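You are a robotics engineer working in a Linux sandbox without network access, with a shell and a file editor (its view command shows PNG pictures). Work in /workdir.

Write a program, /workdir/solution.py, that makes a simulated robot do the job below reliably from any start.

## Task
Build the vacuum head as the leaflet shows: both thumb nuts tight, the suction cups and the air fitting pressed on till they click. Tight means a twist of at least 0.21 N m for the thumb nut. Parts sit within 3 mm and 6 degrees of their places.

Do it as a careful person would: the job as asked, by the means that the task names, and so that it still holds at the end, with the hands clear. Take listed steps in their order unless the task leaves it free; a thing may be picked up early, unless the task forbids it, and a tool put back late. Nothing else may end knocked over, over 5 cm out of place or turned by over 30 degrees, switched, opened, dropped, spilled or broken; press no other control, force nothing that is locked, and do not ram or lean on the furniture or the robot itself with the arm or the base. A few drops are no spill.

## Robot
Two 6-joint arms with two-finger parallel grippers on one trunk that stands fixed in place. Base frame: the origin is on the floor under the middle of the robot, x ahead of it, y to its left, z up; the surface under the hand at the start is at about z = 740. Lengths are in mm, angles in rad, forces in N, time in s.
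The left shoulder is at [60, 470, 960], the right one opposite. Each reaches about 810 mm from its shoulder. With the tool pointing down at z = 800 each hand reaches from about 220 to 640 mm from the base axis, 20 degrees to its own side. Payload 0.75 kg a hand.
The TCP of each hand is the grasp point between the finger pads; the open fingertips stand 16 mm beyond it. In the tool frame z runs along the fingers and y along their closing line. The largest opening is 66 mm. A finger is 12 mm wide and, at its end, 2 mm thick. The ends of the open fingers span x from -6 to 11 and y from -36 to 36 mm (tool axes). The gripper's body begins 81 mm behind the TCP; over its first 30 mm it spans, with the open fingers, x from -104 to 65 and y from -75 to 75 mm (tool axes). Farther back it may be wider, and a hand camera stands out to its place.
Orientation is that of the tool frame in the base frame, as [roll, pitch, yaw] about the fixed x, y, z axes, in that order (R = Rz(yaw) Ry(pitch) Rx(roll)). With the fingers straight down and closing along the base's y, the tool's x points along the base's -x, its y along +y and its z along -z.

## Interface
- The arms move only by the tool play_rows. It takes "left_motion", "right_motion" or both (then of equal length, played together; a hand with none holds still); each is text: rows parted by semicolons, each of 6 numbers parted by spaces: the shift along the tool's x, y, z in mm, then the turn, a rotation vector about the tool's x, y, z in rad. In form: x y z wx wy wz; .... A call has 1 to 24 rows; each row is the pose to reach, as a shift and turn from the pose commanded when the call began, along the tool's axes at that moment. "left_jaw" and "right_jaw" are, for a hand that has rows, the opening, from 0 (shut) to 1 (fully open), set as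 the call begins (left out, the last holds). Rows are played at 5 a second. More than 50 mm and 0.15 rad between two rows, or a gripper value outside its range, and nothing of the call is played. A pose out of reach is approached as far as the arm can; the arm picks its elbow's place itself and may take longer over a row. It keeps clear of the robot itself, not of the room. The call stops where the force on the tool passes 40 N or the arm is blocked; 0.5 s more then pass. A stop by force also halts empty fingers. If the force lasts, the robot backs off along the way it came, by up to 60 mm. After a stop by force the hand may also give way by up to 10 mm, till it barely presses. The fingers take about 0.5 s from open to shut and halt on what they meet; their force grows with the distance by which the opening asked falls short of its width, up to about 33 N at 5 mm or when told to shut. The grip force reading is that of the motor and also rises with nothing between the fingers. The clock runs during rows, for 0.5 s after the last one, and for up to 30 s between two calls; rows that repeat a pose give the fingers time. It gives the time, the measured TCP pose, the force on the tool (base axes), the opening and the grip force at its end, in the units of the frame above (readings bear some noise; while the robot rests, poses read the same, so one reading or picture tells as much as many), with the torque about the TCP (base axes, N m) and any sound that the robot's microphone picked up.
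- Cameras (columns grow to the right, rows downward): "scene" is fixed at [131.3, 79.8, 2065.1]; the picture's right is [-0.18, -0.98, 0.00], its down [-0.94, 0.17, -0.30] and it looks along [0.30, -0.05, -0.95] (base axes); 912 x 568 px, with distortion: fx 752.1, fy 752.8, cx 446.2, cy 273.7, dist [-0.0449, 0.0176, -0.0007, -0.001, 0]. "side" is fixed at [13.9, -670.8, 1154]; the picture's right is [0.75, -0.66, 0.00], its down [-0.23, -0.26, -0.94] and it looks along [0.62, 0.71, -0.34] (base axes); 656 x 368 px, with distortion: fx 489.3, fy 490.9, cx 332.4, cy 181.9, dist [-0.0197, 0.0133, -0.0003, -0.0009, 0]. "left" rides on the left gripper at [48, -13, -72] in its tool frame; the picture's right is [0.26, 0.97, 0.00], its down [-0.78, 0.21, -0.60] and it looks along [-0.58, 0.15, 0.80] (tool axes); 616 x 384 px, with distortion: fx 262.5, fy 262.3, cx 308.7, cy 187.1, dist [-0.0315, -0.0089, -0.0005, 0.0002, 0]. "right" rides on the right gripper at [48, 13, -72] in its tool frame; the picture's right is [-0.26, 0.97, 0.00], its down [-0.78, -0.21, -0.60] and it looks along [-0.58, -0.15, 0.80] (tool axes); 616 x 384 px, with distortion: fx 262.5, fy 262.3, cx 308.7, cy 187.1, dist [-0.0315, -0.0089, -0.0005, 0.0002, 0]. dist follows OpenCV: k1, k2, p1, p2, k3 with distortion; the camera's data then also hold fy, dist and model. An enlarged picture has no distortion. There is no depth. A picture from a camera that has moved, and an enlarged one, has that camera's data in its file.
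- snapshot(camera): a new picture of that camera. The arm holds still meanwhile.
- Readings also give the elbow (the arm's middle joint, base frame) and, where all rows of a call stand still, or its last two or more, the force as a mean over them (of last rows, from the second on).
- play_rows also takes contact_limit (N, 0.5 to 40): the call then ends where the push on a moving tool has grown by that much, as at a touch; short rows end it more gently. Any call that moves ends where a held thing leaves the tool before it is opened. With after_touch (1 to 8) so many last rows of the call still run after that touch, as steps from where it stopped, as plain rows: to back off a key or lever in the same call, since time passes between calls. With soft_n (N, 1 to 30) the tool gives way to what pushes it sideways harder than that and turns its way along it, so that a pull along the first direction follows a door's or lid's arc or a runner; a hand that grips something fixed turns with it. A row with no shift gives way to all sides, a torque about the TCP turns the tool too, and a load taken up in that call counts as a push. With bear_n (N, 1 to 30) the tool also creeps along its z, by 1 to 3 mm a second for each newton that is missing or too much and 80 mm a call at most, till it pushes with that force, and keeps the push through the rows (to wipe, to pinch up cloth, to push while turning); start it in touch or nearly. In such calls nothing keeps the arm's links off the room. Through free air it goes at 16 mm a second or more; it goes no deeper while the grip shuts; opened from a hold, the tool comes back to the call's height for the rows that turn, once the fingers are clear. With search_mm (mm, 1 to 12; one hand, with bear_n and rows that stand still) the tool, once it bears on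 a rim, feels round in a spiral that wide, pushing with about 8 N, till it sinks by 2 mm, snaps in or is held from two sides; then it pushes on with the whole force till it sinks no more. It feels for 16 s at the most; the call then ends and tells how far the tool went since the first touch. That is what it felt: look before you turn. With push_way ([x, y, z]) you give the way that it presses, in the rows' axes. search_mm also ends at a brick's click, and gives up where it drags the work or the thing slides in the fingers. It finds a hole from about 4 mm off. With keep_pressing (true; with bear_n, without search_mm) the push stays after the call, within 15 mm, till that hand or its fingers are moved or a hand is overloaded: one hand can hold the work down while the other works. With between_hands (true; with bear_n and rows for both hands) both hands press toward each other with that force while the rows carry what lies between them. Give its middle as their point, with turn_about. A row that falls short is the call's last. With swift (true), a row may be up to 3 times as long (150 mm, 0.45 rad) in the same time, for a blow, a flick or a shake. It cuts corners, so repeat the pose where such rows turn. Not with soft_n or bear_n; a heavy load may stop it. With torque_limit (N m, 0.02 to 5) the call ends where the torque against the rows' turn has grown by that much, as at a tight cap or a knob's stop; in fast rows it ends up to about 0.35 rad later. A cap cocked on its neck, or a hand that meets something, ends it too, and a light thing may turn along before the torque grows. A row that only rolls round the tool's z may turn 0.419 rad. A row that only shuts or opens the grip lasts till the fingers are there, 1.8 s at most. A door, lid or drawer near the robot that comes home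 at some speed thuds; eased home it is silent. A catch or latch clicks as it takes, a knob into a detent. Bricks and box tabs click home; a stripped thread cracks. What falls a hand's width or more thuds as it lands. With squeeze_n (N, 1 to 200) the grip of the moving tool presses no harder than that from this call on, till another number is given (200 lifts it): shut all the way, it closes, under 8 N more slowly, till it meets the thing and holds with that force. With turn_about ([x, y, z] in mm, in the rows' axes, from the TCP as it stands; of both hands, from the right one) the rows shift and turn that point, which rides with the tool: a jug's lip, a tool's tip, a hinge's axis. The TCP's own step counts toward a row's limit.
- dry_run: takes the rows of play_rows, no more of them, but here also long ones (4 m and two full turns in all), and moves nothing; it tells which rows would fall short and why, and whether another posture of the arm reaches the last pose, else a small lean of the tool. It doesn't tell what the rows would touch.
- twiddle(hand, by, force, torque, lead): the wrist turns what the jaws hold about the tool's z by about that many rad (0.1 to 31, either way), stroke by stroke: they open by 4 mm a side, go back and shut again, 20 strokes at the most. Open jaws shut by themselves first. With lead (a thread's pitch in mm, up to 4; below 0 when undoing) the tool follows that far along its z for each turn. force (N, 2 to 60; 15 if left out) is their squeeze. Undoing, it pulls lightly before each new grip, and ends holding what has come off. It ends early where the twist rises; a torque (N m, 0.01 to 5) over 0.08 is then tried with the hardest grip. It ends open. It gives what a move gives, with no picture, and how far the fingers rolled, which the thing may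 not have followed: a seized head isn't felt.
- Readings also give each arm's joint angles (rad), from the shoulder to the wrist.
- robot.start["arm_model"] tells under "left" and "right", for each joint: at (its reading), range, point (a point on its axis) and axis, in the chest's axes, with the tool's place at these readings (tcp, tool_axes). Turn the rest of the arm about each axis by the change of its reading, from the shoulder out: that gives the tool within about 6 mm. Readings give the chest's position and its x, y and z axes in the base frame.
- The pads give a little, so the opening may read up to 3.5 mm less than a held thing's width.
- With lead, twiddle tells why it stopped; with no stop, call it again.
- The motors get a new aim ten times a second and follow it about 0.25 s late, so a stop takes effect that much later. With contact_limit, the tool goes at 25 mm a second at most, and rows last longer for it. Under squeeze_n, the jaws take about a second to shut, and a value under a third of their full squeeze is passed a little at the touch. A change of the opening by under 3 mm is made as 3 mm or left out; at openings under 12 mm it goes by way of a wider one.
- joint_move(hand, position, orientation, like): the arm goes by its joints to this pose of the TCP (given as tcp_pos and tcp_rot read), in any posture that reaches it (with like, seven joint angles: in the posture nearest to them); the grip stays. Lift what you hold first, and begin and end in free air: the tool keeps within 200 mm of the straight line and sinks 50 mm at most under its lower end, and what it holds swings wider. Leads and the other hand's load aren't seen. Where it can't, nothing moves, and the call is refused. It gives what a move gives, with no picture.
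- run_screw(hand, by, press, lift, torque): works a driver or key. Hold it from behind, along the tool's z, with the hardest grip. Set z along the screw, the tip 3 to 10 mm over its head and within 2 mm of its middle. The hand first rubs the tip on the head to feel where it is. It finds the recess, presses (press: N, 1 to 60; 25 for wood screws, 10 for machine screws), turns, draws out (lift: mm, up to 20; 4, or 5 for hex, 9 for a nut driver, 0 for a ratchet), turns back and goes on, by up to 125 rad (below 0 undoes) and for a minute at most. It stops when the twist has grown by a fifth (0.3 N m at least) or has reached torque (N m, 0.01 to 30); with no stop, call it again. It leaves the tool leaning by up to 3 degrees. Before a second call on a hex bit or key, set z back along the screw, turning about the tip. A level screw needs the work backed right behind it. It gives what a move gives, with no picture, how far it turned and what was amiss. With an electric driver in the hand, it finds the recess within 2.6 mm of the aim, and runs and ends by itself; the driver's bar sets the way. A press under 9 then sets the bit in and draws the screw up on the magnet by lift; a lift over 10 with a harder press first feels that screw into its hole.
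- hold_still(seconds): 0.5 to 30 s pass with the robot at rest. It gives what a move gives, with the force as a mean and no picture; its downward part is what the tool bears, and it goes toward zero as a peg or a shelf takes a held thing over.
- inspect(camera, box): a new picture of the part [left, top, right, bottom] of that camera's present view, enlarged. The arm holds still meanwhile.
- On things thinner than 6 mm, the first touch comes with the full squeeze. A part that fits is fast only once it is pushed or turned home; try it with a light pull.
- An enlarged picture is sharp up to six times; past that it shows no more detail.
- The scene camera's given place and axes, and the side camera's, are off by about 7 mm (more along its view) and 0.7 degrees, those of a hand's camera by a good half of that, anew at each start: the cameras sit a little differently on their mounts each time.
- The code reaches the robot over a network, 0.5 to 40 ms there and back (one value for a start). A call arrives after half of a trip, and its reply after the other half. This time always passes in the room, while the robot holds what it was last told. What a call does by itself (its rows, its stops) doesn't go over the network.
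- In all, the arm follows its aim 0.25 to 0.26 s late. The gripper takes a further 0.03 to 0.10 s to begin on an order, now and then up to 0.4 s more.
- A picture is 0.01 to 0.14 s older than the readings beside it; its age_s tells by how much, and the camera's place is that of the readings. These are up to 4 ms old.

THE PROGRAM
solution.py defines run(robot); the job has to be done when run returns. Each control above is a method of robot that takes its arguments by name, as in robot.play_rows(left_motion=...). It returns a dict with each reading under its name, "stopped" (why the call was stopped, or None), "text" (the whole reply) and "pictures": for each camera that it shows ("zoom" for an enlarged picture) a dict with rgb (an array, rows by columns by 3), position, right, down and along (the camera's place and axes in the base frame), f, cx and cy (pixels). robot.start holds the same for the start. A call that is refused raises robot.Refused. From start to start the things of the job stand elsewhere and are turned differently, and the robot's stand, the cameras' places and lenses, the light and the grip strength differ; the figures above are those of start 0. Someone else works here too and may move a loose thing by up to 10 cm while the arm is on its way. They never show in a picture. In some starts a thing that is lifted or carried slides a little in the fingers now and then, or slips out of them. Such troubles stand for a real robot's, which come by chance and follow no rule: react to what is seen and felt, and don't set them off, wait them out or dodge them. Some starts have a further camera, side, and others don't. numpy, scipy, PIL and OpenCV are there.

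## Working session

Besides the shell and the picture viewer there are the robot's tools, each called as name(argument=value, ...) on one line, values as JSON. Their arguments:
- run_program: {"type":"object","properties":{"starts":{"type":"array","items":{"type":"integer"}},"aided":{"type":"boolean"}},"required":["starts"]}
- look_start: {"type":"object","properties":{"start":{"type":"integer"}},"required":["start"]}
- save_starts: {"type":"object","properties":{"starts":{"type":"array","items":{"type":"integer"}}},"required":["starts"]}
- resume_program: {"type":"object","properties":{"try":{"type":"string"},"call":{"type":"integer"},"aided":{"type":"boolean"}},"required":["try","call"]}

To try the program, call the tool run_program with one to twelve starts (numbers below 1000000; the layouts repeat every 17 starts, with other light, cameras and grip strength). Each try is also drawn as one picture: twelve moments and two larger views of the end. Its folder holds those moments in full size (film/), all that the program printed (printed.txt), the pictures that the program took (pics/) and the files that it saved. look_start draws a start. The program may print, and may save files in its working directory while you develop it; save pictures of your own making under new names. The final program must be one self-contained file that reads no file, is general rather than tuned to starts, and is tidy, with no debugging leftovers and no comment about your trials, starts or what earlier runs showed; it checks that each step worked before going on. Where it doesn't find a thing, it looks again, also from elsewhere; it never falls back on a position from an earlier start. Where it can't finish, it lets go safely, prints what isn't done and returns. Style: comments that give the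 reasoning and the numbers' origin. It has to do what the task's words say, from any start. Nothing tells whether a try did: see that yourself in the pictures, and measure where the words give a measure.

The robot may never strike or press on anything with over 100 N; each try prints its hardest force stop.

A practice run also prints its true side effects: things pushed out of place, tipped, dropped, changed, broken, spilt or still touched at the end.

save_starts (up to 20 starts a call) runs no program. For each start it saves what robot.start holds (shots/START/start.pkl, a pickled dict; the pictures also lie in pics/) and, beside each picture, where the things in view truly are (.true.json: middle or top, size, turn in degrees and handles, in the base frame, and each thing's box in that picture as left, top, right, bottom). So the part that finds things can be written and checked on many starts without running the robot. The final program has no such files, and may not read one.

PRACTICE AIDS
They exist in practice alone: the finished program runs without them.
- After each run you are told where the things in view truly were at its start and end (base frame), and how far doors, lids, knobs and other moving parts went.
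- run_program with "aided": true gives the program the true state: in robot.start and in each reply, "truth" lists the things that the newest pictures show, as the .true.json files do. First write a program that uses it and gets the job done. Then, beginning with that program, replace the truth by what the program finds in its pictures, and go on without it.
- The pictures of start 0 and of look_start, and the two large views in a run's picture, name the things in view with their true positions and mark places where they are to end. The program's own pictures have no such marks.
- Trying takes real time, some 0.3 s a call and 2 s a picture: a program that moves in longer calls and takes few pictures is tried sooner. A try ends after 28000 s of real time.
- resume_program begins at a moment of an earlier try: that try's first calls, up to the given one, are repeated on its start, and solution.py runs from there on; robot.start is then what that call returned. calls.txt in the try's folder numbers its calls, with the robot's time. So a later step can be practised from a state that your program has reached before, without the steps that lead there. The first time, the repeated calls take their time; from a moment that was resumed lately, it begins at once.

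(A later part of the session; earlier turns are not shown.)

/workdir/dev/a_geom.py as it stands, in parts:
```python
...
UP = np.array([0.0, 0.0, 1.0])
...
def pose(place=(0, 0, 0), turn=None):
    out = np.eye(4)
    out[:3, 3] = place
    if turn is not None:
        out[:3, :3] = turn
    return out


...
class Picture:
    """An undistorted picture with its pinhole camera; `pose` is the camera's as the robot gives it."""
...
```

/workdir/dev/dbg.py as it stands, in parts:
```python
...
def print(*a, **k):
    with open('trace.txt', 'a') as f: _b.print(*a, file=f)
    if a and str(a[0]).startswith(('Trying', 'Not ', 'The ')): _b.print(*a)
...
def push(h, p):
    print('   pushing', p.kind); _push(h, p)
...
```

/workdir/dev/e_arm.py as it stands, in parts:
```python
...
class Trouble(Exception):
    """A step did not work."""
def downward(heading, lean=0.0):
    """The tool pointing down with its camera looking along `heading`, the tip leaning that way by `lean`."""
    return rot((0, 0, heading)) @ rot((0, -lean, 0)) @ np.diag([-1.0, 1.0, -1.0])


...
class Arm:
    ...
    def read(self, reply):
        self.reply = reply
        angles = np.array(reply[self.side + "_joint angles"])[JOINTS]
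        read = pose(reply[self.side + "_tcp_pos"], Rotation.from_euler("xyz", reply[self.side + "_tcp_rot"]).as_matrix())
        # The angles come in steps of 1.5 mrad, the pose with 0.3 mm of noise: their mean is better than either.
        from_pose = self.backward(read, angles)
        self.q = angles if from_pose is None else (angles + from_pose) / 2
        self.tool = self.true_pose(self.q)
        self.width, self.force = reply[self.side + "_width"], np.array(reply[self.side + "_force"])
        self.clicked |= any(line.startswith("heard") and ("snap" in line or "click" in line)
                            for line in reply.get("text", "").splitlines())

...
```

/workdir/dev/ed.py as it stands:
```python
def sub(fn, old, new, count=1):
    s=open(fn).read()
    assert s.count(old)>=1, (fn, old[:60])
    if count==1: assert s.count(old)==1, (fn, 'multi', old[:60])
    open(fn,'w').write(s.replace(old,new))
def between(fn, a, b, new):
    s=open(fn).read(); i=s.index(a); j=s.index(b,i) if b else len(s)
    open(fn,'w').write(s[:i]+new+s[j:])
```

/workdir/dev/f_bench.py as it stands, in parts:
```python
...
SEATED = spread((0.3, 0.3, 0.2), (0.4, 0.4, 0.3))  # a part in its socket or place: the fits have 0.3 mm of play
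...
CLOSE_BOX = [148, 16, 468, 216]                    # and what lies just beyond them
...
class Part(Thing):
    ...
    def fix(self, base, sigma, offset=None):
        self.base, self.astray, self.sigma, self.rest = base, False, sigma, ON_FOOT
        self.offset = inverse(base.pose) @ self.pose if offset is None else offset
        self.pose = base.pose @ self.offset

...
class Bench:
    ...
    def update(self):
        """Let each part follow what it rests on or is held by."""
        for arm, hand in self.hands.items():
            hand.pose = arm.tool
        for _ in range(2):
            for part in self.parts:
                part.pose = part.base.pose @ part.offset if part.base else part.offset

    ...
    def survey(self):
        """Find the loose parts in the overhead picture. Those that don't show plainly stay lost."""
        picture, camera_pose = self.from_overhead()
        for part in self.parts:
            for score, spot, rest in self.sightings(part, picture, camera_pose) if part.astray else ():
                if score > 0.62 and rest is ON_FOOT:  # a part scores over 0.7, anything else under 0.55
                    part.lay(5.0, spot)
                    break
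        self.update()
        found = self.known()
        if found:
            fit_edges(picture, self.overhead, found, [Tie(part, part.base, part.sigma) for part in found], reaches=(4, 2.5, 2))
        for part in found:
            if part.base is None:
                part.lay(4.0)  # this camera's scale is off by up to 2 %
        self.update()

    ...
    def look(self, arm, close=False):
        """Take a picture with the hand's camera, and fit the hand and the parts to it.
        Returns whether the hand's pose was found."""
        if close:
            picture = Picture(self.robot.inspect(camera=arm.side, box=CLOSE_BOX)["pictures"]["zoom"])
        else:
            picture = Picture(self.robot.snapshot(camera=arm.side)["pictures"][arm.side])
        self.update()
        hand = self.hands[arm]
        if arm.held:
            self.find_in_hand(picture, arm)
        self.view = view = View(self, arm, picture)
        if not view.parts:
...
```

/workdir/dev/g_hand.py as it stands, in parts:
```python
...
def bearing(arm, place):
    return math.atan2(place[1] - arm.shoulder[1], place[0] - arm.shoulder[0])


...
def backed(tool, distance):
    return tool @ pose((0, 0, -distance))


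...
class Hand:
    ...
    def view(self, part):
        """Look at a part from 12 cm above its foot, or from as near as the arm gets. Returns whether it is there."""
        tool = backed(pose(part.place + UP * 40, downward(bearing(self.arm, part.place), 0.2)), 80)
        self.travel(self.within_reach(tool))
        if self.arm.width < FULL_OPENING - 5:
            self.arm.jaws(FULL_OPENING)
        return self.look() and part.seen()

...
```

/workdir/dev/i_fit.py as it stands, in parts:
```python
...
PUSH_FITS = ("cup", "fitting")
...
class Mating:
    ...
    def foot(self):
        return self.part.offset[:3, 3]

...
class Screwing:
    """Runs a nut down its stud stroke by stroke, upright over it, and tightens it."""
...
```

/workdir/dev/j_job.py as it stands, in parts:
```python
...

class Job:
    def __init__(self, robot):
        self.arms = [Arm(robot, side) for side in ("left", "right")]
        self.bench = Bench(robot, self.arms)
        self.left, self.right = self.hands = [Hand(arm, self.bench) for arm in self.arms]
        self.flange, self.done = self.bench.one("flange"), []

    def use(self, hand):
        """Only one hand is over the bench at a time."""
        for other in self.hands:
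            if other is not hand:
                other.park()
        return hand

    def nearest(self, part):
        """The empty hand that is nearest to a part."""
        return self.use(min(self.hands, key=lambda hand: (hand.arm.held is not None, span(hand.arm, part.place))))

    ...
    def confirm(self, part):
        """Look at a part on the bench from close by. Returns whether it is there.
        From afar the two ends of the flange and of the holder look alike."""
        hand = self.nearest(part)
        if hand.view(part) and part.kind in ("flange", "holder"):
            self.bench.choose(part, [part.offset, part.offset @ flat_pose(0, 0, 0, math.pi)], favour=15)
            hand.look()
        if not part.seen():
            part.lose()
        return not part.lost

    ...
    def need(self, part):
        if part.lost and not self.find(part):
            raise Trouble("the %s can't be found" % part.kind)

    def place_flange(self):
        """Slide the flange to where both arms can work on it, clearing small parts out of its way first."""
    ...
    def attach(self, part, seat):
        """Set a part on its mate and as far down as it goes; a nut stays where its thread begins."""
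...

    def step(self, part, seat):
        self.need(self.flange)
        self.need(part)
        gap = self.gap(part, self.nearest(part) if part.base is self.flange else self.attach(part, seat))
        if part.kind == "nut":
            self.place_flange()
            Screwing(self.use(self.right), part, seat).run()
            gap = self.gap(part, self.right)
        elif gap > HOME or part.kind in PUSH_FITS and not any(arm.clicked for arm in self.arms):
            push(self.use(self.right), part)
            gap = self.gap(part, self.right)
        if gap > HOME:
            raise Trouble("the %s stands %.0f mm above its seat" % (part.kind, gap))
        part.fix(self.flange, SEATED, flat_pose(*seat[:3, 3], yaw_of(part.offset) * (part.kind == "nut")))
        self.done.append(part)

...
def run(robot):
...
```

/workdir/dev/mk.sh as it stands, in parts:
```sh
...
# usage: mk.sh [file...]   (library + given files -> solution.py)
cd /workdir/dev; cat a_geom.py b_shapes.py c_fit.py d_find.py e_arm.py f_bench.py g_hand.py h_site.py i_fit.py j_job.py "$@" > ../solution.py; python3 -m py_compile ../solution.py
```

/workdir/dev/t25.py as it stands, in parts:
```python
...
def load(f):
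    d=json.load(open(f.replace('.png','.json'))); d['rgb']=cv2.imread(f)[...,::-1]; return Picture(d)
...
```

```bash
cd /workdir; dev/sum.sh 027; f=$(find runs/027_start10 -name trace.txt); awk '/== plunger/{c++} c>=1' $f | grep -B12 -A40 "pushing" | cut -c1-190 | head -90; head -5 runs/027_start10/calls.txt; grep -c heard runs/027_start10/calls.txt
```

```text
## runs/027_start10
 |bl DF.+....g0.6 |pl .+...g0.8 |pl .+...g2.8PUSHp6p12g2.6
   [Trying again: the plunger stands 3 mm above its seat]  |pl g2.7PUSHp6p12g2.4
   [Trying again: the plunger stands 2 mm above its seat]  |pl g1.5 |pl .+....g1.6 |ke RAKEF.+...g1.7
  |nu .+g5.8rrrrrrrrRT0.41g-0.4
  |nu .+g7.6rrrrrrrRT0.40g-0.2 |cu .+(snap)p17.g1.1 |cu .+(snap)p12.g0.4 |cu .+(snap)p22.g0.1 |fi .+(snap)p30.g0.4
## runs/027_start11
 |bl DF-.+......g-0.1 |pl .+....g-0.6 |pl -s.+.g0.6 |pl .+...g0.6 |ke .+....g1.4
  |nu .+g7.2rrrrrrrrRT0.03RT0.43g-0.0
  |nu .+g6.8rrrrrrrrRT0.44g0.2 |cu .+(snap)p12.g1.0 |cu .+(snap)p12.g-0.2 |cu .+(snap)p12.g0.6 |fi .+(snap)p30.g1.5
## runs/027_start14
 |bl DF.+......g0.1 |pl .+...g2.7PUSHp6p12g1.5 |pl .+.....g-0.4 |pl .+...g1.3 |ke .+..g1.7
  |nu .+g6.2rrrrrrrrRT0.42g1.0
  |nu .+g6.7rrrrrrrrRT0.40g-0.0 |cu .+(snap)p17.g0.5 |cu .+(snap)p12.g-0.2 |cu .+(snap)p12.g2.2PUSHg0.7 |fi .+(snap)p30.g1.2
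   caught True: t 306 lift 18.3 (rim 24) err [0.2 0.2 0.2] tilt 1.6 F [-0.5 -2.3  0.9] w 10.8
  L42 r t=312 0.3s  corr [-0.  -0.  -0.2] [-0.   0.1  0. ] fl1.0/1105 bl1.0/370 pl0.9/163 held [10.19  0.04 45.57] [-11.81  -0.01]
   seen: t 312 lift 6.3 (rim 24) err [-0.2 -0.5  0.1] tilt 1.8 F [-0.9 -1.6  0.2] w 10.8
  L43 r t=313 0.3s  corr [-0.   0.  -0.1] [-0.  0. -0.] fl0.9/1093 bl1.0/378 pl0.9/161 held [10.2   0.02 45.62] [-11.87  -0.  ]
   seen: t 313 lift 5.9 (rim 24) err [-0.7 -0.8 -0.2] tilt 0.1 F [ 2.3  2.6 -1.8] w 10.8
  L44 r t=322 0.4s  corr [0.  0.  0.3] [ 0. -0.  0.] fl0.9/1126 bl1.0/376 pl1.0/112 held [10.31  0.   45.58] [-11.98   0.01]
   seen: t 322 lift 0.0 (rim 24) err [-1.4 -0.2  0.1] tilt 0.2 F [-1.5 -3.2  5.1] w 10.8
   lower: t 322 lift 0.0 (rim 24) err [-1.4 -0.2  0.1] tilt 0.2 F [-1.5 -3.2  5.1] w 10.8
   attached plunger at [ 0.    0.   12.05] support 0.96/112; flange [357.42 -24.71] -40.8
  L45 r t=334 0.2s  corr [-0.4  0.6 -0.4] [ 0.1 -0.1 -0. ] fl1.0/1008 bl1.0/533 ke1.0/173 nu1.0/22 pl1.0/68 pl0.9/76 
   choose plunger 0.98 [ 0.21  0.14 14.81]
   gap plunger 2.8
   pushing plunger
  L46 r t=336 0.2s  corr [ 0.2  0.6 -0. ] [-0.2  0.1  0. ] fl1.0/890 bl1.0/519 nu1.0/36 pl1.0/60 pl0.9/73 
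  L47 r t=338 0.3s  corr [ 0.1 -0.1 -0. ] [-0.   0.1 -0. ] fl0.9/1662 bl1.0/933 pl1.0/150 pl1.0/178 
   press 6 F [ 1.7  1.  11.7]
   press 12 F [-1.1 -1.1 16.7]
  L48 r t=356 0.2s  corr [-0.1 -0.6  0.2] [ 0.2 -0.2 -0.1] fl1.0/981 bl1.0/511 ke1.0/173 nu1.0/24 pl1.0/65 pl0.8/59 
   choose plunger 0.99 [ 0.23  0.09 14.56]
   gap plunger 2.6
Trying again: the plunger stands 3 mm above its seat
== plunger [ 0.  0. 12.] t=356
  L49 r t=357 0.2s  corr [-0.1  0.1 -0.4] [0.  0.1 0. ] fl1.0/1000 bl1.0/521 ke1.0/173 nu1.0/24 pl1.0/64 pl0.9/71 
   choose plunger 0.98 [ 0.24  0.11 14.72]
   gap plunger 2.7
   pushing plunger
  L50 r t=359 0.2s  corr [0.4 0.5 0.5] [-0.2  0.  -0. ] fl1.0/904 bl1.0/524 nu1.0/39 pl0.9/62 pl1.0/76 
  L51 r t=360 0.3s  corr [ 0.2 -0.4 -0.4] [-0.1  0.1  0. ] fl0.9/1638 bl1.0/921 pl1.0/150 pl1.0/163 
   press 6 F [ 2.2  1.  12.4]
   press 12 F [ 0.1 -1.2 14.6]
  L52 r t=384 0.2s  corr [-0.4 -0.5  0.2] [ 0.3 -0.2 -0.1] fl1.0/981 bl1.0/519 ke1.0/174 nu1.0/25 pl1.0/64 pl0.9/65 
   choose plunger 0.98 [ 0.08  0.05 14.42]
   gap plunger 2.4
Trying again: the plunger stands 2 mm above its seat
== plunger [ 0.  0. 12.] t=384
  L53 r t=385 0.2s  corr [0.  0.  0.2] [-0.  0.  0.] fl1.0/955 bl1.0/513 ke1.0/174 nu1.0/23 pl1.0/64 pl1.0/76 
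   choose plunger 1.00 [ 0.06  0.19 13.53]
   gap plunger 1.5
== plunger [-32.   0.  12.] t=385
  L54 r t=391 0.2s  corr [-0.5  0.9  0. ] [-0.   0.1 -0.2] ho1.0/497 nu1.0/75 pl0.9/87 fi0.9/74 
  L55 r t=393 0.2s  corr [ 0.1 -0.1  0.3] [ 0.  0. -0.] ho1.0/626 nu1.0/37 pl0.9/122 fi1.0/122 
   gripped plunger by right w 10.5 lean 12
  L56 r t=398 0.2s  corr [0.1 0.1 0.2] [0.1 0.3 0. ] ho1.0/701 pl0.9/112 fi0.9/127 
   heading -60
  L57 r t=408 0.3s  corr [ 1.4 -0.7 -0. ] [ 0.1 -0.6  0.1] fl1.0/473 bl1.0/111 nu1.0/44 cu1.0/63 pl1.0/21 pl1.0/199 held [ 9.75 -0.48 46.46] [-10.77   0.66]
  L58 r t=410 0.3s  corr [-0.1 -0.1 -0.4] [-0.   0.2  0. ] fl0.9/730 bl1.0/160 pl1.0/338 held [ 9.66 -0.26 45.95] [-10.43   0.61]
  L59 r t=413 0.3s  corr [ 0.2 -0.   0.3] [-0.1  0.1 -0. ] fl0.9/907 bl1.0/359 pl1.0/337 held [ 9.69 -0.24 45.86] [-10.38   0.61]
   hover: t 417 lift 27.0 (rim 24) err [-0.2  0.3  0.1] tilt 0.9 F [-0.6 -0.4 -1.8] w 10.5
  L60 r t=425 0.3s  corr [-0.   0.   0.2] [0.1 0.  0. ] fl0.9/701 bl1.0/127 pl1.0/227 held [10.24 -0.12 46.57] [-11.7    0.22]
   seen: t 425 lift 17.9 (rim 24) err [ 0.  -0.1  0. ] tilt 2.0 F [-1.5 -4.4  0.4] w 10.5
   caught True: t 425 lift 17.9 (rim 24) err [ 0.  -0.1  0. ] tilt 2.0 F [-1.5 -4.4  0.4] w 10.5
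  L61 r t=433 0.3s  corr [-0.  -0.  -0.2] [-0.1  0.   0. ] fl0.9/1012 bl1.0/403 pl1.0/196 held [10.28 -0.1  46.72] [-11.89   0.15]
   seen: t 433 lift 10.9 (rim 24) err [-0.4 -0.8  0.1] tilt 2.3 F [-1.6 -1.2  1.9] w 10.5
  L62 r t=434 0.3s  corr [ 0.2  0.1 -0.2] [0. 0. 0.] fl0.9/998 bl0.9/387 pl1.0/215 held [10.27 -0.13 46.82] [-11.95   0.16]
   seen: t 434 lift 13.7 (rim 24) err [-1.1 -0.6 -0.2] tilt 0.2 F [ 1.8  3.3 -2. ] w 10.5
  L63 r t=444 0.3s  corr [-0.   0.   0.3] [-0.  0.  0.] fl0.9/1015 bl0.9/373 pl1.0/174 held [10.31 -0.04 46.71] [-11.91   0.08]
   seen: t 444 lift 5.9 (rim 24) err [-0.3 -1.3 -0.2] tilt 0.4 F [-0.7 -1.3  0.4] w 10.5
  L64 r t=452 0.3s  corr [ 0.  -0.  -0.3] [-0. -0. -0.] fl0.9/1043 bl0.9/377 pl1.0/122 held [10.44  0.09 46.66] [-12.01  -0.06]
   seen: t 452 lift -0.0 (rim 24) err [-0.3 -0.5  0. ] tilt 0.6 F [-1.1 -3.8  4.2] w 10.5
   lower: t 452 lift -0.0 (rim 24) err [-0.3 -0.5  0. ] tilt 0.6 F [-1.1 -3.8  4.2] w 10.5
   attached plunger at [-32.   0.  12.] support 0.96/122; flange [358.18 -25.6 ] -40.9
  L65 r t=464 0.2s  corr [-1.3  0.7 -0.2] [ 0.2 -0.3  0.1] fl1.0/1095 bl1.0/492 ke0.9/167 pl0.9/63 pl1.0/66 pl0.9/72 
   choose plunger 0.97 [-32.13   0.14  13.56]
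   gap plunger 1.6
== keeper [ 0.  0. 36.] t=464
  L66 l t=480 0.5s  corr [1.7 0.5 2.2] [-0.   0.1 -0. ] ke1.0/507 
1 5.4 s play_rows
2 6.5 s play_rows
3 7.5 s play_rows
4 9.8 s play_rows
5 10.7 s play_rows
0
```

```bash
cd /workdir; d=$(dirname $(find runs/027_start10 -name trace.txt)); echo $d; python3 - $d <<'P'
import cv2,sys,pickle,numpy as np
d=sys.argv[1]
a=pickle.load(open(d+'/L048.pkl','rb'))['rgb'][...,::-1]; b=cv2.imread(d+'/L048.jpg')
c=lambda x:cv2.resize(x[200:350,230:380],None,fx=4,fy=4,interpolation=cv2.INTER_CUBIC)
top=np.hstack([c(a),c(b)]); bot=np.zeros((384,1200,3),np.uint8); bot[:,:616]=b
cv2.imwrite('m1.png',np.vstack([top,bot]))
P
```

```text
runs/027_start10
```

View /workdir/m1.png

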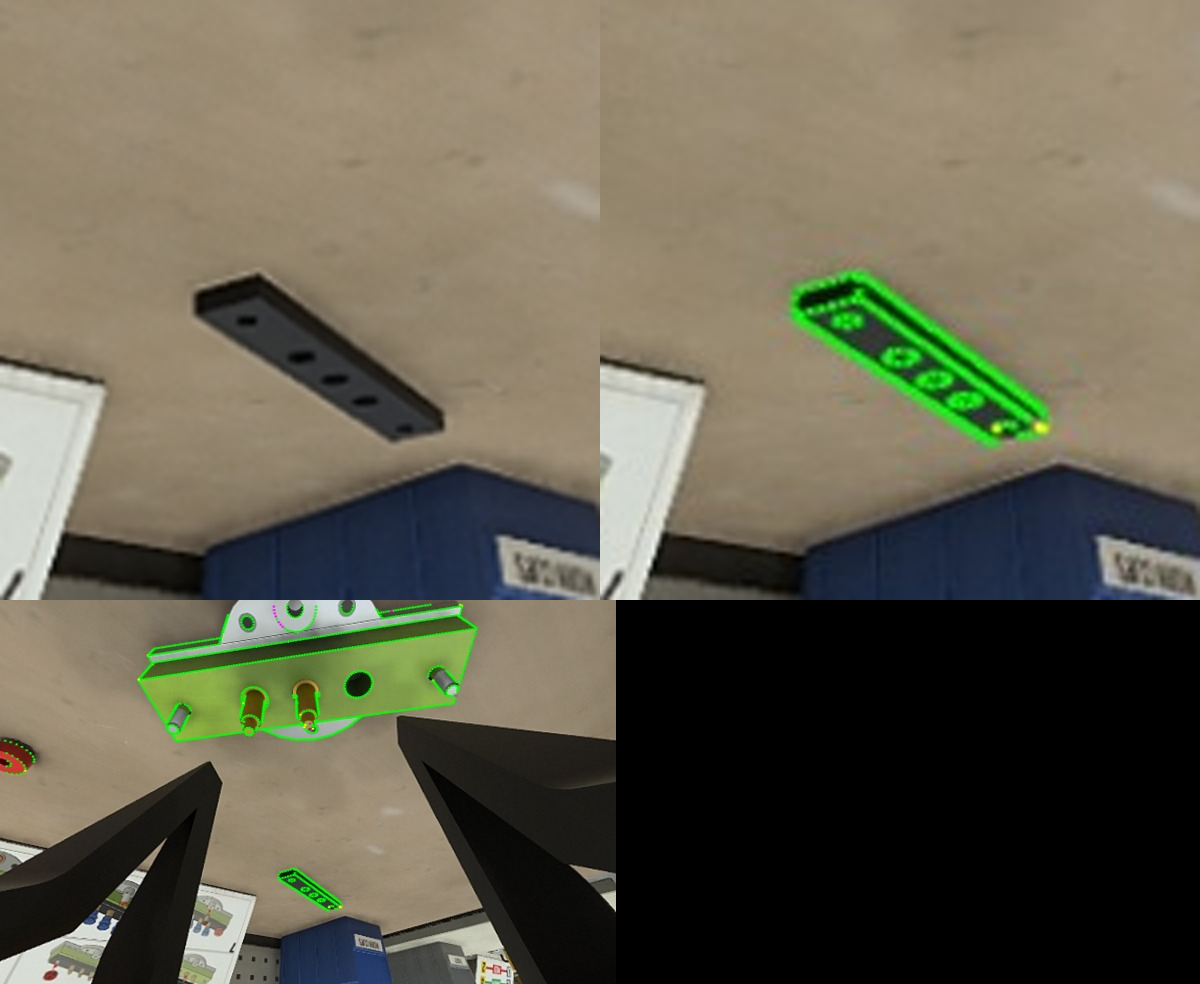

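```bash
cd /workdir/dev; python3 - <<'P'
from ed import *
sub('g_hand.py','''        """Look at a part from 12 cm above its foot, or from as near as the arm gets. Returns whether it is there."""
        tool = backed(pose(part.place + UP * 40, downward(bearing(self.arm, part.place), 0.2)), 80)''','''        """Look at a part aslant, so that heights show, with the fingertips 10 cm above its foot. Returns whether it is there."""
        tool = backed(pose(part.place + UP * 45, downward(bearing(self.arm, part.place), 0.5)), 80)''')
sub('j_job.py',"        hand.view(part)\n        if self.bench.choose","        hand.view(part)\n        hand.look(close=True)\n        if self.bench.choose")
between('j_job.py','    def step(self, part, seat):','        part.fix(self.flange, SEATED','''    def loose(self, part):
        """A push fit reaches its seat before it snaps, so only the click tells."""
        return part.kind in PUSH_FITS and not any(arm.clicked for arm in self.arms)

    def step(self, part, seat):
        self.need(self.flange)
        self.need(part)
        gap = self.gap(part, self.nearest(part) if part.base is self.flange else self.attach(part, seat))
        if part.kind == "nut":
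            self.place_flange()
            Screwing(self.use(self.right), part, seat).run()
            gap = self.gap(part, self.right)
        elif gap > TOLERANCE - 1 or self.loose(part):  # the pictures are good to 1 mm
            push(self.use(self.right), part)
            gap = self.gap(part, self.right)
        if gap > TOLERANCE or self.loose(part):
            raise Trouble("the %s is not home" % part.kind)
''')
between('j_job.py','HOME = ','\n\nclass Job','TOLERANCE = 3.0  # the task\'s\n')
sub('e_arm.py','''        self.clicked |= any(''','''        self.listen(reply)

    def listen(self, reply):
        self.clicked |= any(''')
between('f_bench.py','        if close:\n            picture','        self.update()\n        hand = self.hands[arm]','''        reply = self.robot.inspect(camera=arm.side, box=CLOSE_BOX) if close else self.robot.snapshot(camera=arm.side)
        picture = Picture(reply["pictures"]["zoom" if close else arm.side])
        arm.listen(reply)
''')
P
./mk.sh dbg.py
```

```text
(no output)
```

run_program(starts=[40,41,42,43])

```text
start 40: the program ran to its end; ended at 1086 s after 931 calls; force stops 0; side effects: none; picture: runs/028_start40/film.png
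truly, at the start (base frame, mm): flange plate middle [535.0, -4.0, 769.0], turned -92.0 degrees; guide block middle [464.0, 208.0, 752.0], turned -53.0 degrees; keeper plate middle [627.0, 276.0, 745.0], turned -88.0 degrees; brass plunger middle [576.0, -157.0, 773.0], turned -86.0 degrees; brass plunger middle [579.0, -199.0, 773.0], turned -86.0 degrees; brass plunger middle [582.0, -241.0, 773.0], turned -86.0 degrees; suction cup middle [432.0, -217.0, 751.0], turned -98.0 degrees; suction cup middle [467.0, -281.0, 751.0], turned -60.0 degrees; suction cup middle [586.0, -344.0, 751.0], turned -77.0 degrees; thumb nut middle [366.0, -94.0, 748.0], turned -74.0 degrees; thumb nut middle [349.0, -181.0, 748.0], turned -63.0 degrees; air fitting middle [585.0, -283.0, 766.0], turned -86.0 degrees; plunger holder middle [581.0, -220.0, 750.0], turned -86.0 degrees
truly, at the end (base frame, mm): flange plate middle [330.0, -19.0, 769.0], turned -38.0 degrees; guide block middle [330.0, -18.0, 764.0], turned -38.0 degrees; keeper plate middle [330.0, -19.0, 781.0], turned -38.0 degrees; brass plunger middle [356.0, -38.0, 781.0], turned -28.0 degrees; brass plunger middle [330.0, -18.0, 781.0], turned -102.0 degrees; brass plunger middle [305.0, 2.0, 781.0], turned -112.0 degrees; suction cup middle [356.0, -38.0, 814.0], turned 3.0 degrees; suction cup middle [330.0, -18.0, 814.0], turned 55.0 degrees; suction cup middle [305.0, 2.0, 814.0], turned -31.0 degrees; thumb nut middle [391.0, -67.0, 794.0], turned -94.0 degrees; thumb nut middle [269.0, 30.0, 794.0], turned -84.0 degrees; air fitting middle [305.0, -51.0, 772.0], turned -45.0 degrees

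start 41: the program ran to its end; ended at 1184 s after 1009 calls; force stops 0; side effects: none; picture: runs/028_start41/film.png
truly, at the start (base frame, mm): flange plate middle [484.0, 28.0, 769.0], turned -65.0 degrees; guide block middle [474.0, 267.0, 752.0], turned -74.0 degrees; keeper plate middle [558.0, 310.0, 745.0], turned -88.0 degrees; brass plunger middle [577.0, -203.0, 773.0], turned -79.0 degrees; brass plunger middle [586.0, -244.0, 773.0], turned -79.0 degrees; brass plunger middle [594.0, -285.0, 773.0], turned -79.0 degrees; suction cup middle [423.0, -200.0, 751.0], turned -109.0 degrees; suction cup middle [467.0, -205.0, 751.0], turned -114.0 degrees; suction cup middle [448.0, -334.0, 751.0], turned -118.0 degrees; thumb nut middle [449.0, -151.0, 748.0], turned -78.0 degrees; thumb nut middle [551.0, -135.0, 748.0], turned -111.0 degrees; air fitting middle [602.0, -326.0, 766.0], turned -79.0 degrees; plunger holder middle [590.0, -265.0, 750.0], turned -79.0 degrees
truly, at the end (base frame, mm): flange plate middle [346.0, -31.0, 769.0], turned -33.0 degrees; guide block middle [346.0, -31.0, 764.0], turned -33.0 degrees; keeper plate middle [346.0, -31.0, 781.0], turned -33.0 degrees; brass plunger middle [373.0, -49.0, 781.0], turned -37.0 degrees; brass plunger middle [346.0, -31.0, 781.0], turned -91.0 degrees; brass plunger middle [320.0, -13.0, 781.0], turned -103.0 degrees; suction cup middle [373.0, -49.0, 814.0], turned 2.0 degrees; suction cup middle [346.0, -31.0, 814.0], turned 17.0 degrees; suction cup middle [320.0, -13.0, 814.0], turned -79.0 degrees; thumb nut middle [411.0, -74.0, 794.0], turned -97.0 degrees; thumb nut middle [281.0, 12.0, 794.0], turned -122.0 degrees; air fitting middle [323.0, -65.0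, 772.0], turned -41.0 degrees
Trying again: the nut is not where it was

start 42: the program ran to its end; ended at 421 s after 332 calls; force stops 0; side effects: none; picture: runs/028_start42/film.png
truly, at the start (base frame, mm): flange plate middle [524.0, 21.0, 769.0], turned -79.0 degrees; guide block middle [436.0, 267.0, 752.0], turned -107.0 degrees; keeper plate middle [573.0, 271.0, 745.0], turned -115.0 degrees; brass plunger middle [627.0, -198.0, 773.0], turned -86.0 degrees; brass plunger middle [630.0, -240.0, 773.0], turned -86.0 degrees; brass plunger middle [633.0, -282.0, 773.0], turned -86.0 degrees; suction cup middle [506.0, -157.0, 751.0], turned -122.0 degrees; suction cup middle [465.0, -246.0, 751.0], turned -83.0 degrees; suction cup middle [507.0, -240.0, 751.0], turned -69.0 degrees; thumb nut middle [562.0, -170.0, 748.0], turned -124.0 degrees; thumb nut middle [338.0, -207.0, 748.0], turned -124.0 degrees; air fitting middle [636.0, -324.0, 766.0], turned -86.0 degrees; plunger holder middle [632.0, -261.0, 750.0], turned -86.0 degrees
truly, at the end (base frame, mm): flange plate middle [367.0, -14.0, 769.0], turned -39.0 degrees; guide block middle [367.0, -15.0, 764.0], turned 141.0 degrees; keeper plate middle [573.0, 271.0, 745.0], turned -115.0 degrees; brass plunger middle [623.0, -182.0, 773.0], turned -79.0 degrees; brass plunger middle [627.0, -223.0, 773.0], turned -89.0 degrees; brass plunger middle [630.0, -265.0, 773.0], turned -87.0 degrees; suction cup middle [506.0, -157.0, 751.0], turned -122.0 degrees; suction cup middle [465.0, -246.0, 751.0], turned -83.0 degrees; suction cup middle [507.0, -240.0, 751.0], turned -69.0 degrees; thumb nut middle [562.0, -170.0, 748.0], turned -124.0 degrees; thumb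 nut middle [338.0, -207.0, 748.0], turned -124.0 degrees; air fitting middle [634.0, -307.0, 766.0], turned -95.0 degrees
Trying again: the fingers missed the plunger
Trying again: the fingers missed the plunger
Trying again: the fingers missed the plunger
Trying again: the fingers missed the plunger
Trying again: the fingers missed the plunger
Trying again: the fingers missed the plunger
Trying again: the fingers missed the plunger
Not finished, as the fingers missed the plunger. Not done: plunger, plunger, plunger, keeper, nut, nut, cup, cup, cup, fitting.

start 43: the program ran to its end; ended at 1407 s after 1308 calls; force stops 0; side effects: none; picture: runs/028_start43/film.png
truly, at the start (base frame, mm): flange plate middle [544.0, -6.0, 769.0], turned -112.0 degrees; guide block middle [455.0, 308.0, 752.0], turned -94.0 degrees; keeper plate middle [556.0, 297.0, 745.0], turned -98.0 degrees; brass plunger middle [604.0, -205.0, 773.0], turned -75.0 degrees; brass plunger middle [615.0, -246.0, 773.0], turned -75.0 degrees; brass plunger middle [626.0, -286.0, 773.0], turned -75.0 degrees; suction cup middle [457.0, -214.0, 751.0], turned -108.0 degrees; suction cup middle [484.0, -259.0, 751.0], turned -101.0 degrees; suction cup middle [516.0, -354.0, 751.0], turned -90.0 degrees; thumb nut middle [382.0, -100.0, 748.0], turned -109.0 degrees; thumb nut middle [408.0, -268.0, 748.0], turned -115.0 degrees; air fitting middle [637.0, -327.0, 766.0], turned -75.0 degrees; plunger holder middle [621.0, -266.0, 750.0], turned -75.0 degrees
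truly, at the end (base frame, mm): flange plate middle [338.0, -15.0, 769.0], turned -13.0 degrees; guide block middle [338.0, -15.0, 764.0], turned 167.0 degrees; keeper plate middle [338.0, -15.0, 781.0], turned 168.0 degrees; brass plunger middle [369.0, -22.0, 781.0], turned -28.0 degrees; brass plunger middle [338.0, -15.0, 781.0], turned -68.0 degrees; brass plunger middle [307.0, -8.0, 781.0], turned -68.0 degrees; suction cup middle [369.0, -22.0, 814.0], turned 20.0 degrees; suction cup middle [338.0, -15.0, 814.0], turned -99.0 degrees; suction cup middle [307.0, -8.0, 814.0], turned -45.0 degrees; thumb nut middle [414.0, -32.0, 794.0], turned -151.0 degrees; thumb nut middle [261.0, 2.0, 794.0], turned -118.0 degrees; air fitting middle [329.0, -55.0, 772.0], turned -29.0 degrees
```

```bash
cd /workdir; cp dev/[a-j]_*.py dev/dbg.py bak/; dev/sum.sh 028; f=$(find runs/028_start42 -name trace.txt); head -3 $f | cut -c1-200; awk '/== plunger/{c++} c>=1' $f | cut -c1-190 | head -40
```

```text
## runs/028_start40
 |bl DF.+....g0.6 |pl .+...g0.1 |pl .+...g-0.1 |pl .-s.+.g0.0 |ke .+..g0.9
  |nu .+g7.8rrrrrrrrRT0.39g0.1
  |nu .+g7.5rrrrrrrrRT0.38g-0.0 |cu .+(snap)p17.g0.3 |cu .+(snap)p12.g0.2 |cu .+(snap)p12.g0.2 |fi .+(snap)p30.g0.1
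## runs/028_start41
F |bl DF--.+....g0.5 |pl .+...g-0.2 |pl .+...g0.1 |pl .+...g0.3 |ke .+...g0.6
  |nu .+g7.7rrrrrrrrRT0.41g0.3
  |nu 
   [Trying again: the nut is not where it was]  |nu F.+g7.6rrrrrrrrRT0.50g0.3 |cu .+(snap)p17.g0.6 |cu .+(snap)p12.g0.0 |cu .+(snap)p12.g0.1 |fi .-s.+(snap)p22.g0.3
## runs/028_start42
 |bl DF.-.+....g0.5 |pl 
   [Trying again: the fingers missed the plunger]  |pl F
   [Trying again: the fingers missed the plunger]  |pl F
   [Trying again: the fingers missed the plunger]  |pl F
   [Trying again: the fingers missed the plunger]  |pl F
   [Trying again: the fingers missed the plunger]  |pl F
   [Trying again: the fingers missed the plunger]  |pl F
   [Trying again: the fingers missed the plunger]  |pl F
   [Not finished, as the fingers missed the plunger. Not done: plunger, plunger, plunger, keeper, nut, nut, cup, cup, cup, fitting.] 
## runs/028_start43
 |bl DFDF-.+.....g0.3 |pl .-s.+.g-0.4 |pl .+...g0.7 |pl .+...g0.5 |ke .+..g0.5
  |nu -s.-..-s.+g7.8rrrrrrrrRT0.43g0.1
  |nu .+g7.5rrrrrrrrRT0.44g-0.0 |cu .+(snap)p12.g0.6 |cu .+(snap)p12.g0.4 |cu .+(snap)p12.g0.5 |fi .+(snap)p26.g0.0
   sightings flange ['0.94 [528.  20.]', '0.51 [ 636. -250.]', '0.33 [576. 266.]']
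   sightings block ['0.92 [444. 266.]', '0.70 [442. 264.] edge', '0.37 [416. 180.]']
   sightings keeper ['0.92 [576. 268.]', '0.65 [574. 264.] edge', '0.43 [760. 424.]']
== plunger [32.  0. 12.] t=234
  L28 r t=251 0.5s  corr [-0.9  1.3 -0.9] [0.1 0.8 0.2] ho0.9/743 pl0.9/94 pl0.9/99 pl0.9/93 fi0.9/91 
  L29 r t=253 0.2s  corr [-0.9 -0.6 -0.9] [-0.1  0.2 -0.1] ho0.9/902 pl0.9/136 pl0.9/135 pl1.0/131 fi0.8/110 
Trying again: the fingers missed the plunger
== plunger [32.  0. 12.] t=261
  L30 r t=269 0.5s  corr [ 1.1 -1.8  0.6] [-0.1 -0.9 -0.2] ho0.9/662 pl0.9/101 pl0.9/112 pl0.9/104 fi0.9/110 
  L31 r t=269 0.2s  corr [-0.  -0.  -0.1] [ 0.  0. -0.] ho1.0/804 pl1.0/207 pl0.9/205 pl0.9/105 
   choose plunger 0.96 [-62.44   0.33   3.66]
   find plunger True [ 629.92 -197.89  743.66] -88
  L32 r t=272 0.2s  corr [-0.7  2.6  0.4] [0.2 0.7 0.4] ho0.9/745 pl0.9/99 pl0.9/97 pl0.9/94 fi0.9/92 
  L33 r t=274 0.2s  corr [-0.4 -0.6  0.1] [ 0.1  0.1 -0.1] ho0.9/915 pl0.9/149 pl0.9/129 pl0.9/118 fi0.9/120 
Trying again: the fingers missed the plunger
== plunger [32.  0. 12.] t=286
  L34 r t=292 0.5s  corr [ 0.9 -1.2 -0.5] [-0.1 -0.6 -0.3] ho0.9/583 pl0.9/94 pl0.9/110 pl0.9/103 fi0.9/107 
  L35 r t=292 0.2s  corr [-0. -0. -0.] [ 0. -0. -0.] ho0.9/664 pl0.9/199 pl0.9/206 pl0.9/92 
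   choose plunger 0.94 [-62.64   0.21   3.72]
   find plunger True [ 629.88 -194.62  743.72] -86
  L36 r t=296 0.2s  corr [-0.4  2.4  0.5] [0.2 0.7 0.3] ho0.9/753 pl0.9/98 pl0.9/103 pl0.9/95 fi0.9/93 
  L37 r t=298 0.2s  corr [-0.5 -0.9 -0.6] [ 0.1  0.1 -0. ] ho0.9/920 pl0.9/148 pl0.9/139 pl0.9/117 fi0.9/118 
Trying again: the fingers missed the plunger
== plunger [32.  0. 12.] t=307
  L38 r t=313 0.2s  corr [ 1.9 -1.9  0.4] [-0.3 -0.8 -0.5] ho0.9/500 pl0.9/99 pl0.9/108 pl0.9/103 fi0.3/43 
  L39 r t=313 0.2s  corr [-0. -0. -0.] [ 0.  -0.1 -0. ] ho0.9/691 pl0.9/198 pl0.9/205 pl0.9/87 
   choose plunger 0.94 [-63.2    0.26   3.62]
   find plunger True [ 630.03 -193.48  743.62] -86
  L40 r t=317 0.2s  corr [-0.9  2.9  0.2] [0.2 0.9 0.5] ho0.9/700 pl0.9/94 pl0.9/100 pl0.8/82 fi0.6/60 
  L41 r t=318 0.2s  corr [-0.4 -0.8 -0.2] [ 0.1  0.  -0. ] ho1.0/932 pl0.9/152 pl0.9/133 pl0.9/131 fi0.9/118 
Trying again: the fingers missed the plunger
== plunger [32.  0. 12.] t=329
  L42 r t=336 0.5s  corr [ 1.1 -1.5  0. ] [-0.1 -0.6 -0.1] ho0.9/659 pl0.9/107 pl0.9/105 pl0.9/103 fi0.9/108 
  L43 r t=336 0.2s  corr [ 0. -0. -0.] [-0.   0.1 -0. ] ho1.0/810 pl0.9/202 pl0.9/203 pl0.9/97 
   choose plunger 0.95 [-62.69   0.6    4.33]
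   find plunger True [ 630.43 -190.03  744.33] -87
  L44 r t=338 0.2s  corr [-0.6  2.8  0.7] [0.2 0.6 0.4] ho1.0/751 pl0.9/99 pl0.9/98 pl1.0/100 fi1.0/95 
  L45 r t=340 0.2s  corr [-0.4 -0.6 -0.4] [ 0.1  0.1 -0. ] ho0.9/904 pl0.9/152 pl0.9/132 pl0.9/123 fi0.8/107 
Trying again: the fingers missed the plunger
== plunger [32.  0. 12.] t=348
  L46 r t=355 0.2s  corr [ 0.8 -2.5 -0.3] [-0.3 -0.6 -0.2] ho0.9/661 pl0.9/103 pl0.9/112 pl0.9/108 fi0.8/103 
  L47 r t=355 0.2s  corr [-0.  -0.  -0.2] [ 0. -0. -0.] ho1.0/818 pl0.9/204 pl0.9/208 pl0.9/96 
   choose plunger 0.95 [-62.64   0.27   3.57]
```

```bash
cd /workdir; d=$(dirname $(find runs/028_start42 -name trace.txt)); ls runs/028_start42 | head -20 | tr '\n' ' '; sed -n 1,30p $d/trace.txt | cut -c1-180; python3 - $d <<'P'
import cv2,sys,pickle,numpy as np
np.set_printoptions(precision=3,suppress=True,linewidth=200)
d=sys.argv[1]
cv2.imwrite('m1.png',np.vstack([np.hstack([cv2.imread(d+'/L028.jpg'),cv2.imread(d+'/L029.jpg')])]))
p=pickle.load(open(d+'/L029.pkl','rb')); print(p['mount'],p['width'],p['tool'])
for e in pickle.load(open(d+'/log.pkl','rb')):
    if 245<e['t']<265: print(e['what'],e['side'],e['t'],e['q'],e['aim']-e['q'],e['w'][:3])
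P
grep -n "" runs/028_start42/calls.txt | sed -n 195,225p | tr '\n' ';'
```

```text
L001.jpg L001.pkl L002.jpg L002.pkl L003.jpg L003.pkl L004.jpg L004.pkl L005.jpg L005.pkl L006.jpg L006.pkl L007.jpg L007.pkl L008.jpg L008.pkl L009.jpg L009.pkl L010.jpg L010.pkl    sightings flange ['0.94 [528.  20.]', '0.51 [ 636. -250.]', '0.33 [576. 266.]']
   sightings block ['0.92 [444. 266.]', '0.70 [442. 264.] edge', '0.37 [416. 180.]']
   sightings keeper ['0.92 [576. 268.]', '0.65 [574. 264.] edge', '0.43 [760. 424.]']
   sightings holder ['0.78 [ 634. -258.]', '0.33 [768. 428.]', '0.25 [ 640. -348.]']
   sightings nut ['0.93 [ 566. -168.]', '0.87 [ 344. -204.]', '0.14 [ 200. -436.]']
   sightings nut ['0.87 [ 344. -204.]', '0.14 [ 200. -436.]', '0.10 [ 202. -414.]']
   sightings cup ['0.84 [ 510. -240.]', '0.82 [ 468. -246.]', '0.78 [ 510. -156.]']
   sightings cup ['0.82 [ 468. -246.]', '0.78 [ 510. -156.]', '0.14 [ 200. -430.]']
   sightings cup ['0.78 [ 510. -156.]', '0.14 [ 200. -430.]', '0.11 [ 200. -448.]']
  L1 l t=32 0.3s  corr [ 0.4  0.2 -0.4] [ 0.4  1.7 -0.2] fl0.9/391 bl0.9/258 ke0.9/168 ho0.8/197 nu1.0/45 cu1.0/40 cu0.9/27 cu1.0/49 pl0.8/27 pl0.8/27 pl0.8/25 fi0.6/11 
  L2 r t=53 0.2s  corr [-4.8  0.8 12.6] [ 0.4 -2.6  2. ] fl0.9/369 bl1.0/57 ke1.0/98 ho0.9/188 nu0.8/22 cu1.0/59 cu1.0/58 cu1.0/57 pl0.8/37 pl0.8/38 
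  L3 l t=69 0.2s  corr [-0.9  0.1  1.3] [-0.1  0.  -0.1] fl0.9/525 ho0.8/126 pl0.8/39 pl0.9/32 
   choose flange 0.92 [521.09  18.72 740.  ]
  L4 l t=69 0.2s  corr [-0.   0.   0.1] [ 0. -0. -0.] fl0.9/530 ho0.8/123 pl0.8/36 pl0.9/32 
   confirm flange True [521.04  18.81 740.  ] -80
  L5 r t=84 0.6s  corr [-0.8 -0.8 -3.6] [-0.5  0.1 -0.1] ho0.9/755 pl0.9/43 pl0.8/99 pl0.8/104 fi0.9/110 
   choose holder 0.93 [ 635.73 -257.82  740.  ]
  L6 r t=84 0.2s  corr [0.  0.  0.2] [-0. -0.  0.] ho0.9/762 pl0.9/44 pl0.9/104 pl0.9/106 fi0.9/109 
   confirm holder True [ 635.66 -257.84  740.  ] -86
== block [ 0.  0. 12.] t=84
  L7 l t=102 0.5s  corr [ 1.1 -0.1  0.2] [-0.1 -0.   0.2] fl0.9/672 ho0.9/68 pl0.9/30 
  L8 l t=104 0.2s  corr [ 0.   0.1 -0.1] [-0.   0.1 -0. ] fl0.9/757 ho0.8/87 pl0.8/47 
   gripped flange by left w 21.5 lean 12
  L9 l t=110 0.2s  corr [ 0.1  0.1 -0.3] [ 0.   0.1 -0. ] fl0.8/568 
   dragged to [360. -20.] -40
   sightings flange ['0.95 [366. -16.]', '0.29 [706. 294.]', '0.25 [774. -50.]']
  L10 r t=144 0.5s  corr [-0.3 -3.5  0.3] [ 0.4 -0.3 -0.3] fl0.9/586 bl1.0/168 ke0.9/158 
   choose flange 0.95 [365.14 -13.53 740.  ]
  L11 r t=144 0.2s  corr [-0.  -0.   0.1] [ 0. -0.  0.] fl1.0/589 bl1.0/166 ke1.0/163 
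   confirm flange True [365.14 -13.62 740.  ] -39
[[ -0.286  -0.77   -0.57   45.836]
 [  0.958  -0.234  -0.163  10.978]
 [ -0.008  -0.593   0.805 -57.084]
 [  0.      0.      0.      1.   ]] 27.8 [[  -0.947   -0.178    0.268  621.052]
 [  -0.171    0.984    0.048 -202.13 ]
 [  -0.272   -0.001   -0.962  825.73 ]
 [   0.       0.       0.       1.   ]]
free right 250.0 [ 0.466  0.906  0.886 -0.033  1.137  0.321] [ 0.005 -0.01  -0.037 -0.002  0.006  0.005] [-5.2 -2.2 -0.3]
free right 250.9 [ 0.468  0.906  0.868 -0.038  1.151  0.314] [ 0.006 -0.031 -0.037 -0.003  0.007 -0.006] [ 0.6 -0.8 -0.6]
free right 252.8 [ 0.459  1.007  0.772 -0.05   1.125  0.321] [-0.004 -0.016 -0.02  -0.002 -0.007  0.004] [-0.9 -0.4  0.5]
free right 254.5 [ 0.456  1.087  0.718 -0.045  1.094  0.311] [-0.005 -0.009 -0.038  0.002  0.005 -0.007] [-5.7 -2.2  1.4]
free right 255.2 [ 0.454  1.093  0.721 -0.045  1.08   0.309] [-0.005 -0.012 -0.027  0.002  0.004 -0.005] [ 0.1 -0.2  1.1]
free right 255.9 [ 0.452  1.093  0.72  -0.042  1.072  0.309] [-0.004 -0.013 -0.024 -0.001  0.008  0.008] [0.  0.5 0.6]
touch right 257.5 [ 0.452  1.094  0.718 -0.044  1.077  0.311] [-0.003 -0.013 -0.022  0.001  0.003  0.007] [-5.2 -1.   0.9]
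touch right 258.2 [ 0.452  1.094  0.718 -0.044  1.077  0.311] [-0.003 -0.014 -0.022  0.     0.005  0.005] [-2.9 -1.5  2.3]
touch right 259.5 [ 0.451  1.097  0.716 -0.04   1.084  0.311] [-0.002 -0.017 -0.02  -0.004 -0.002  0.005] [-3.2 -2.5  0.8]
touch right 261.4 [ 0.449  1.061  0.705 -0.037  1.143  0.308] [-0.003 -0.033 -0.045  0.001  0.013 -0.009] [-0.5 -0.6 -1.4]
free right 262.7 [ 0.447  1.028  0.654 -0.033  1.24   0.302] [-0.003 -0.035 -0.048  0.001  0.015 -0.01 ] [ 0.2  0.2 -1. ]
195:195 262.7 s play_rows;196:196 265.2 s play_rows;197:197 266.1 s play_rows;198:198 268.6 s play_rows;199:199 268.6 s snapshot;200:200 269.1 s inspect;201:201 271.6 s play_rows;202:202 272.5 s play_rows;203:203 272.5 s snapshot;204:204 274.0 s play_rows;205:205 274.0 s snapshot;206:206 275.7 s play_rows;207:207 276.4 s play_rows;208:208 277.1 s play_rows;209:209 277.8 s play_rows;210:210 278.5 s play_rows;211:211 279.2 s play_rows;212:212 279.9 s play_rows;213:213 280.7 s play_rows;214:214 282.2 s play_rows;215:215 282.9 s play_rows;216:216 284.4 s play_rows;217:217 286.3 s play_rows;218:218 287.6 s play_rows;219:219 289.7 s play_rows;220:220 290.6 s play_rows;221:221 292.2 s play_rows;222:222 292.2 s snapshot;223:223 292.7 s inspect;224:224 295.3 s play_rows;225:225 296.2 s play_rows;
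```

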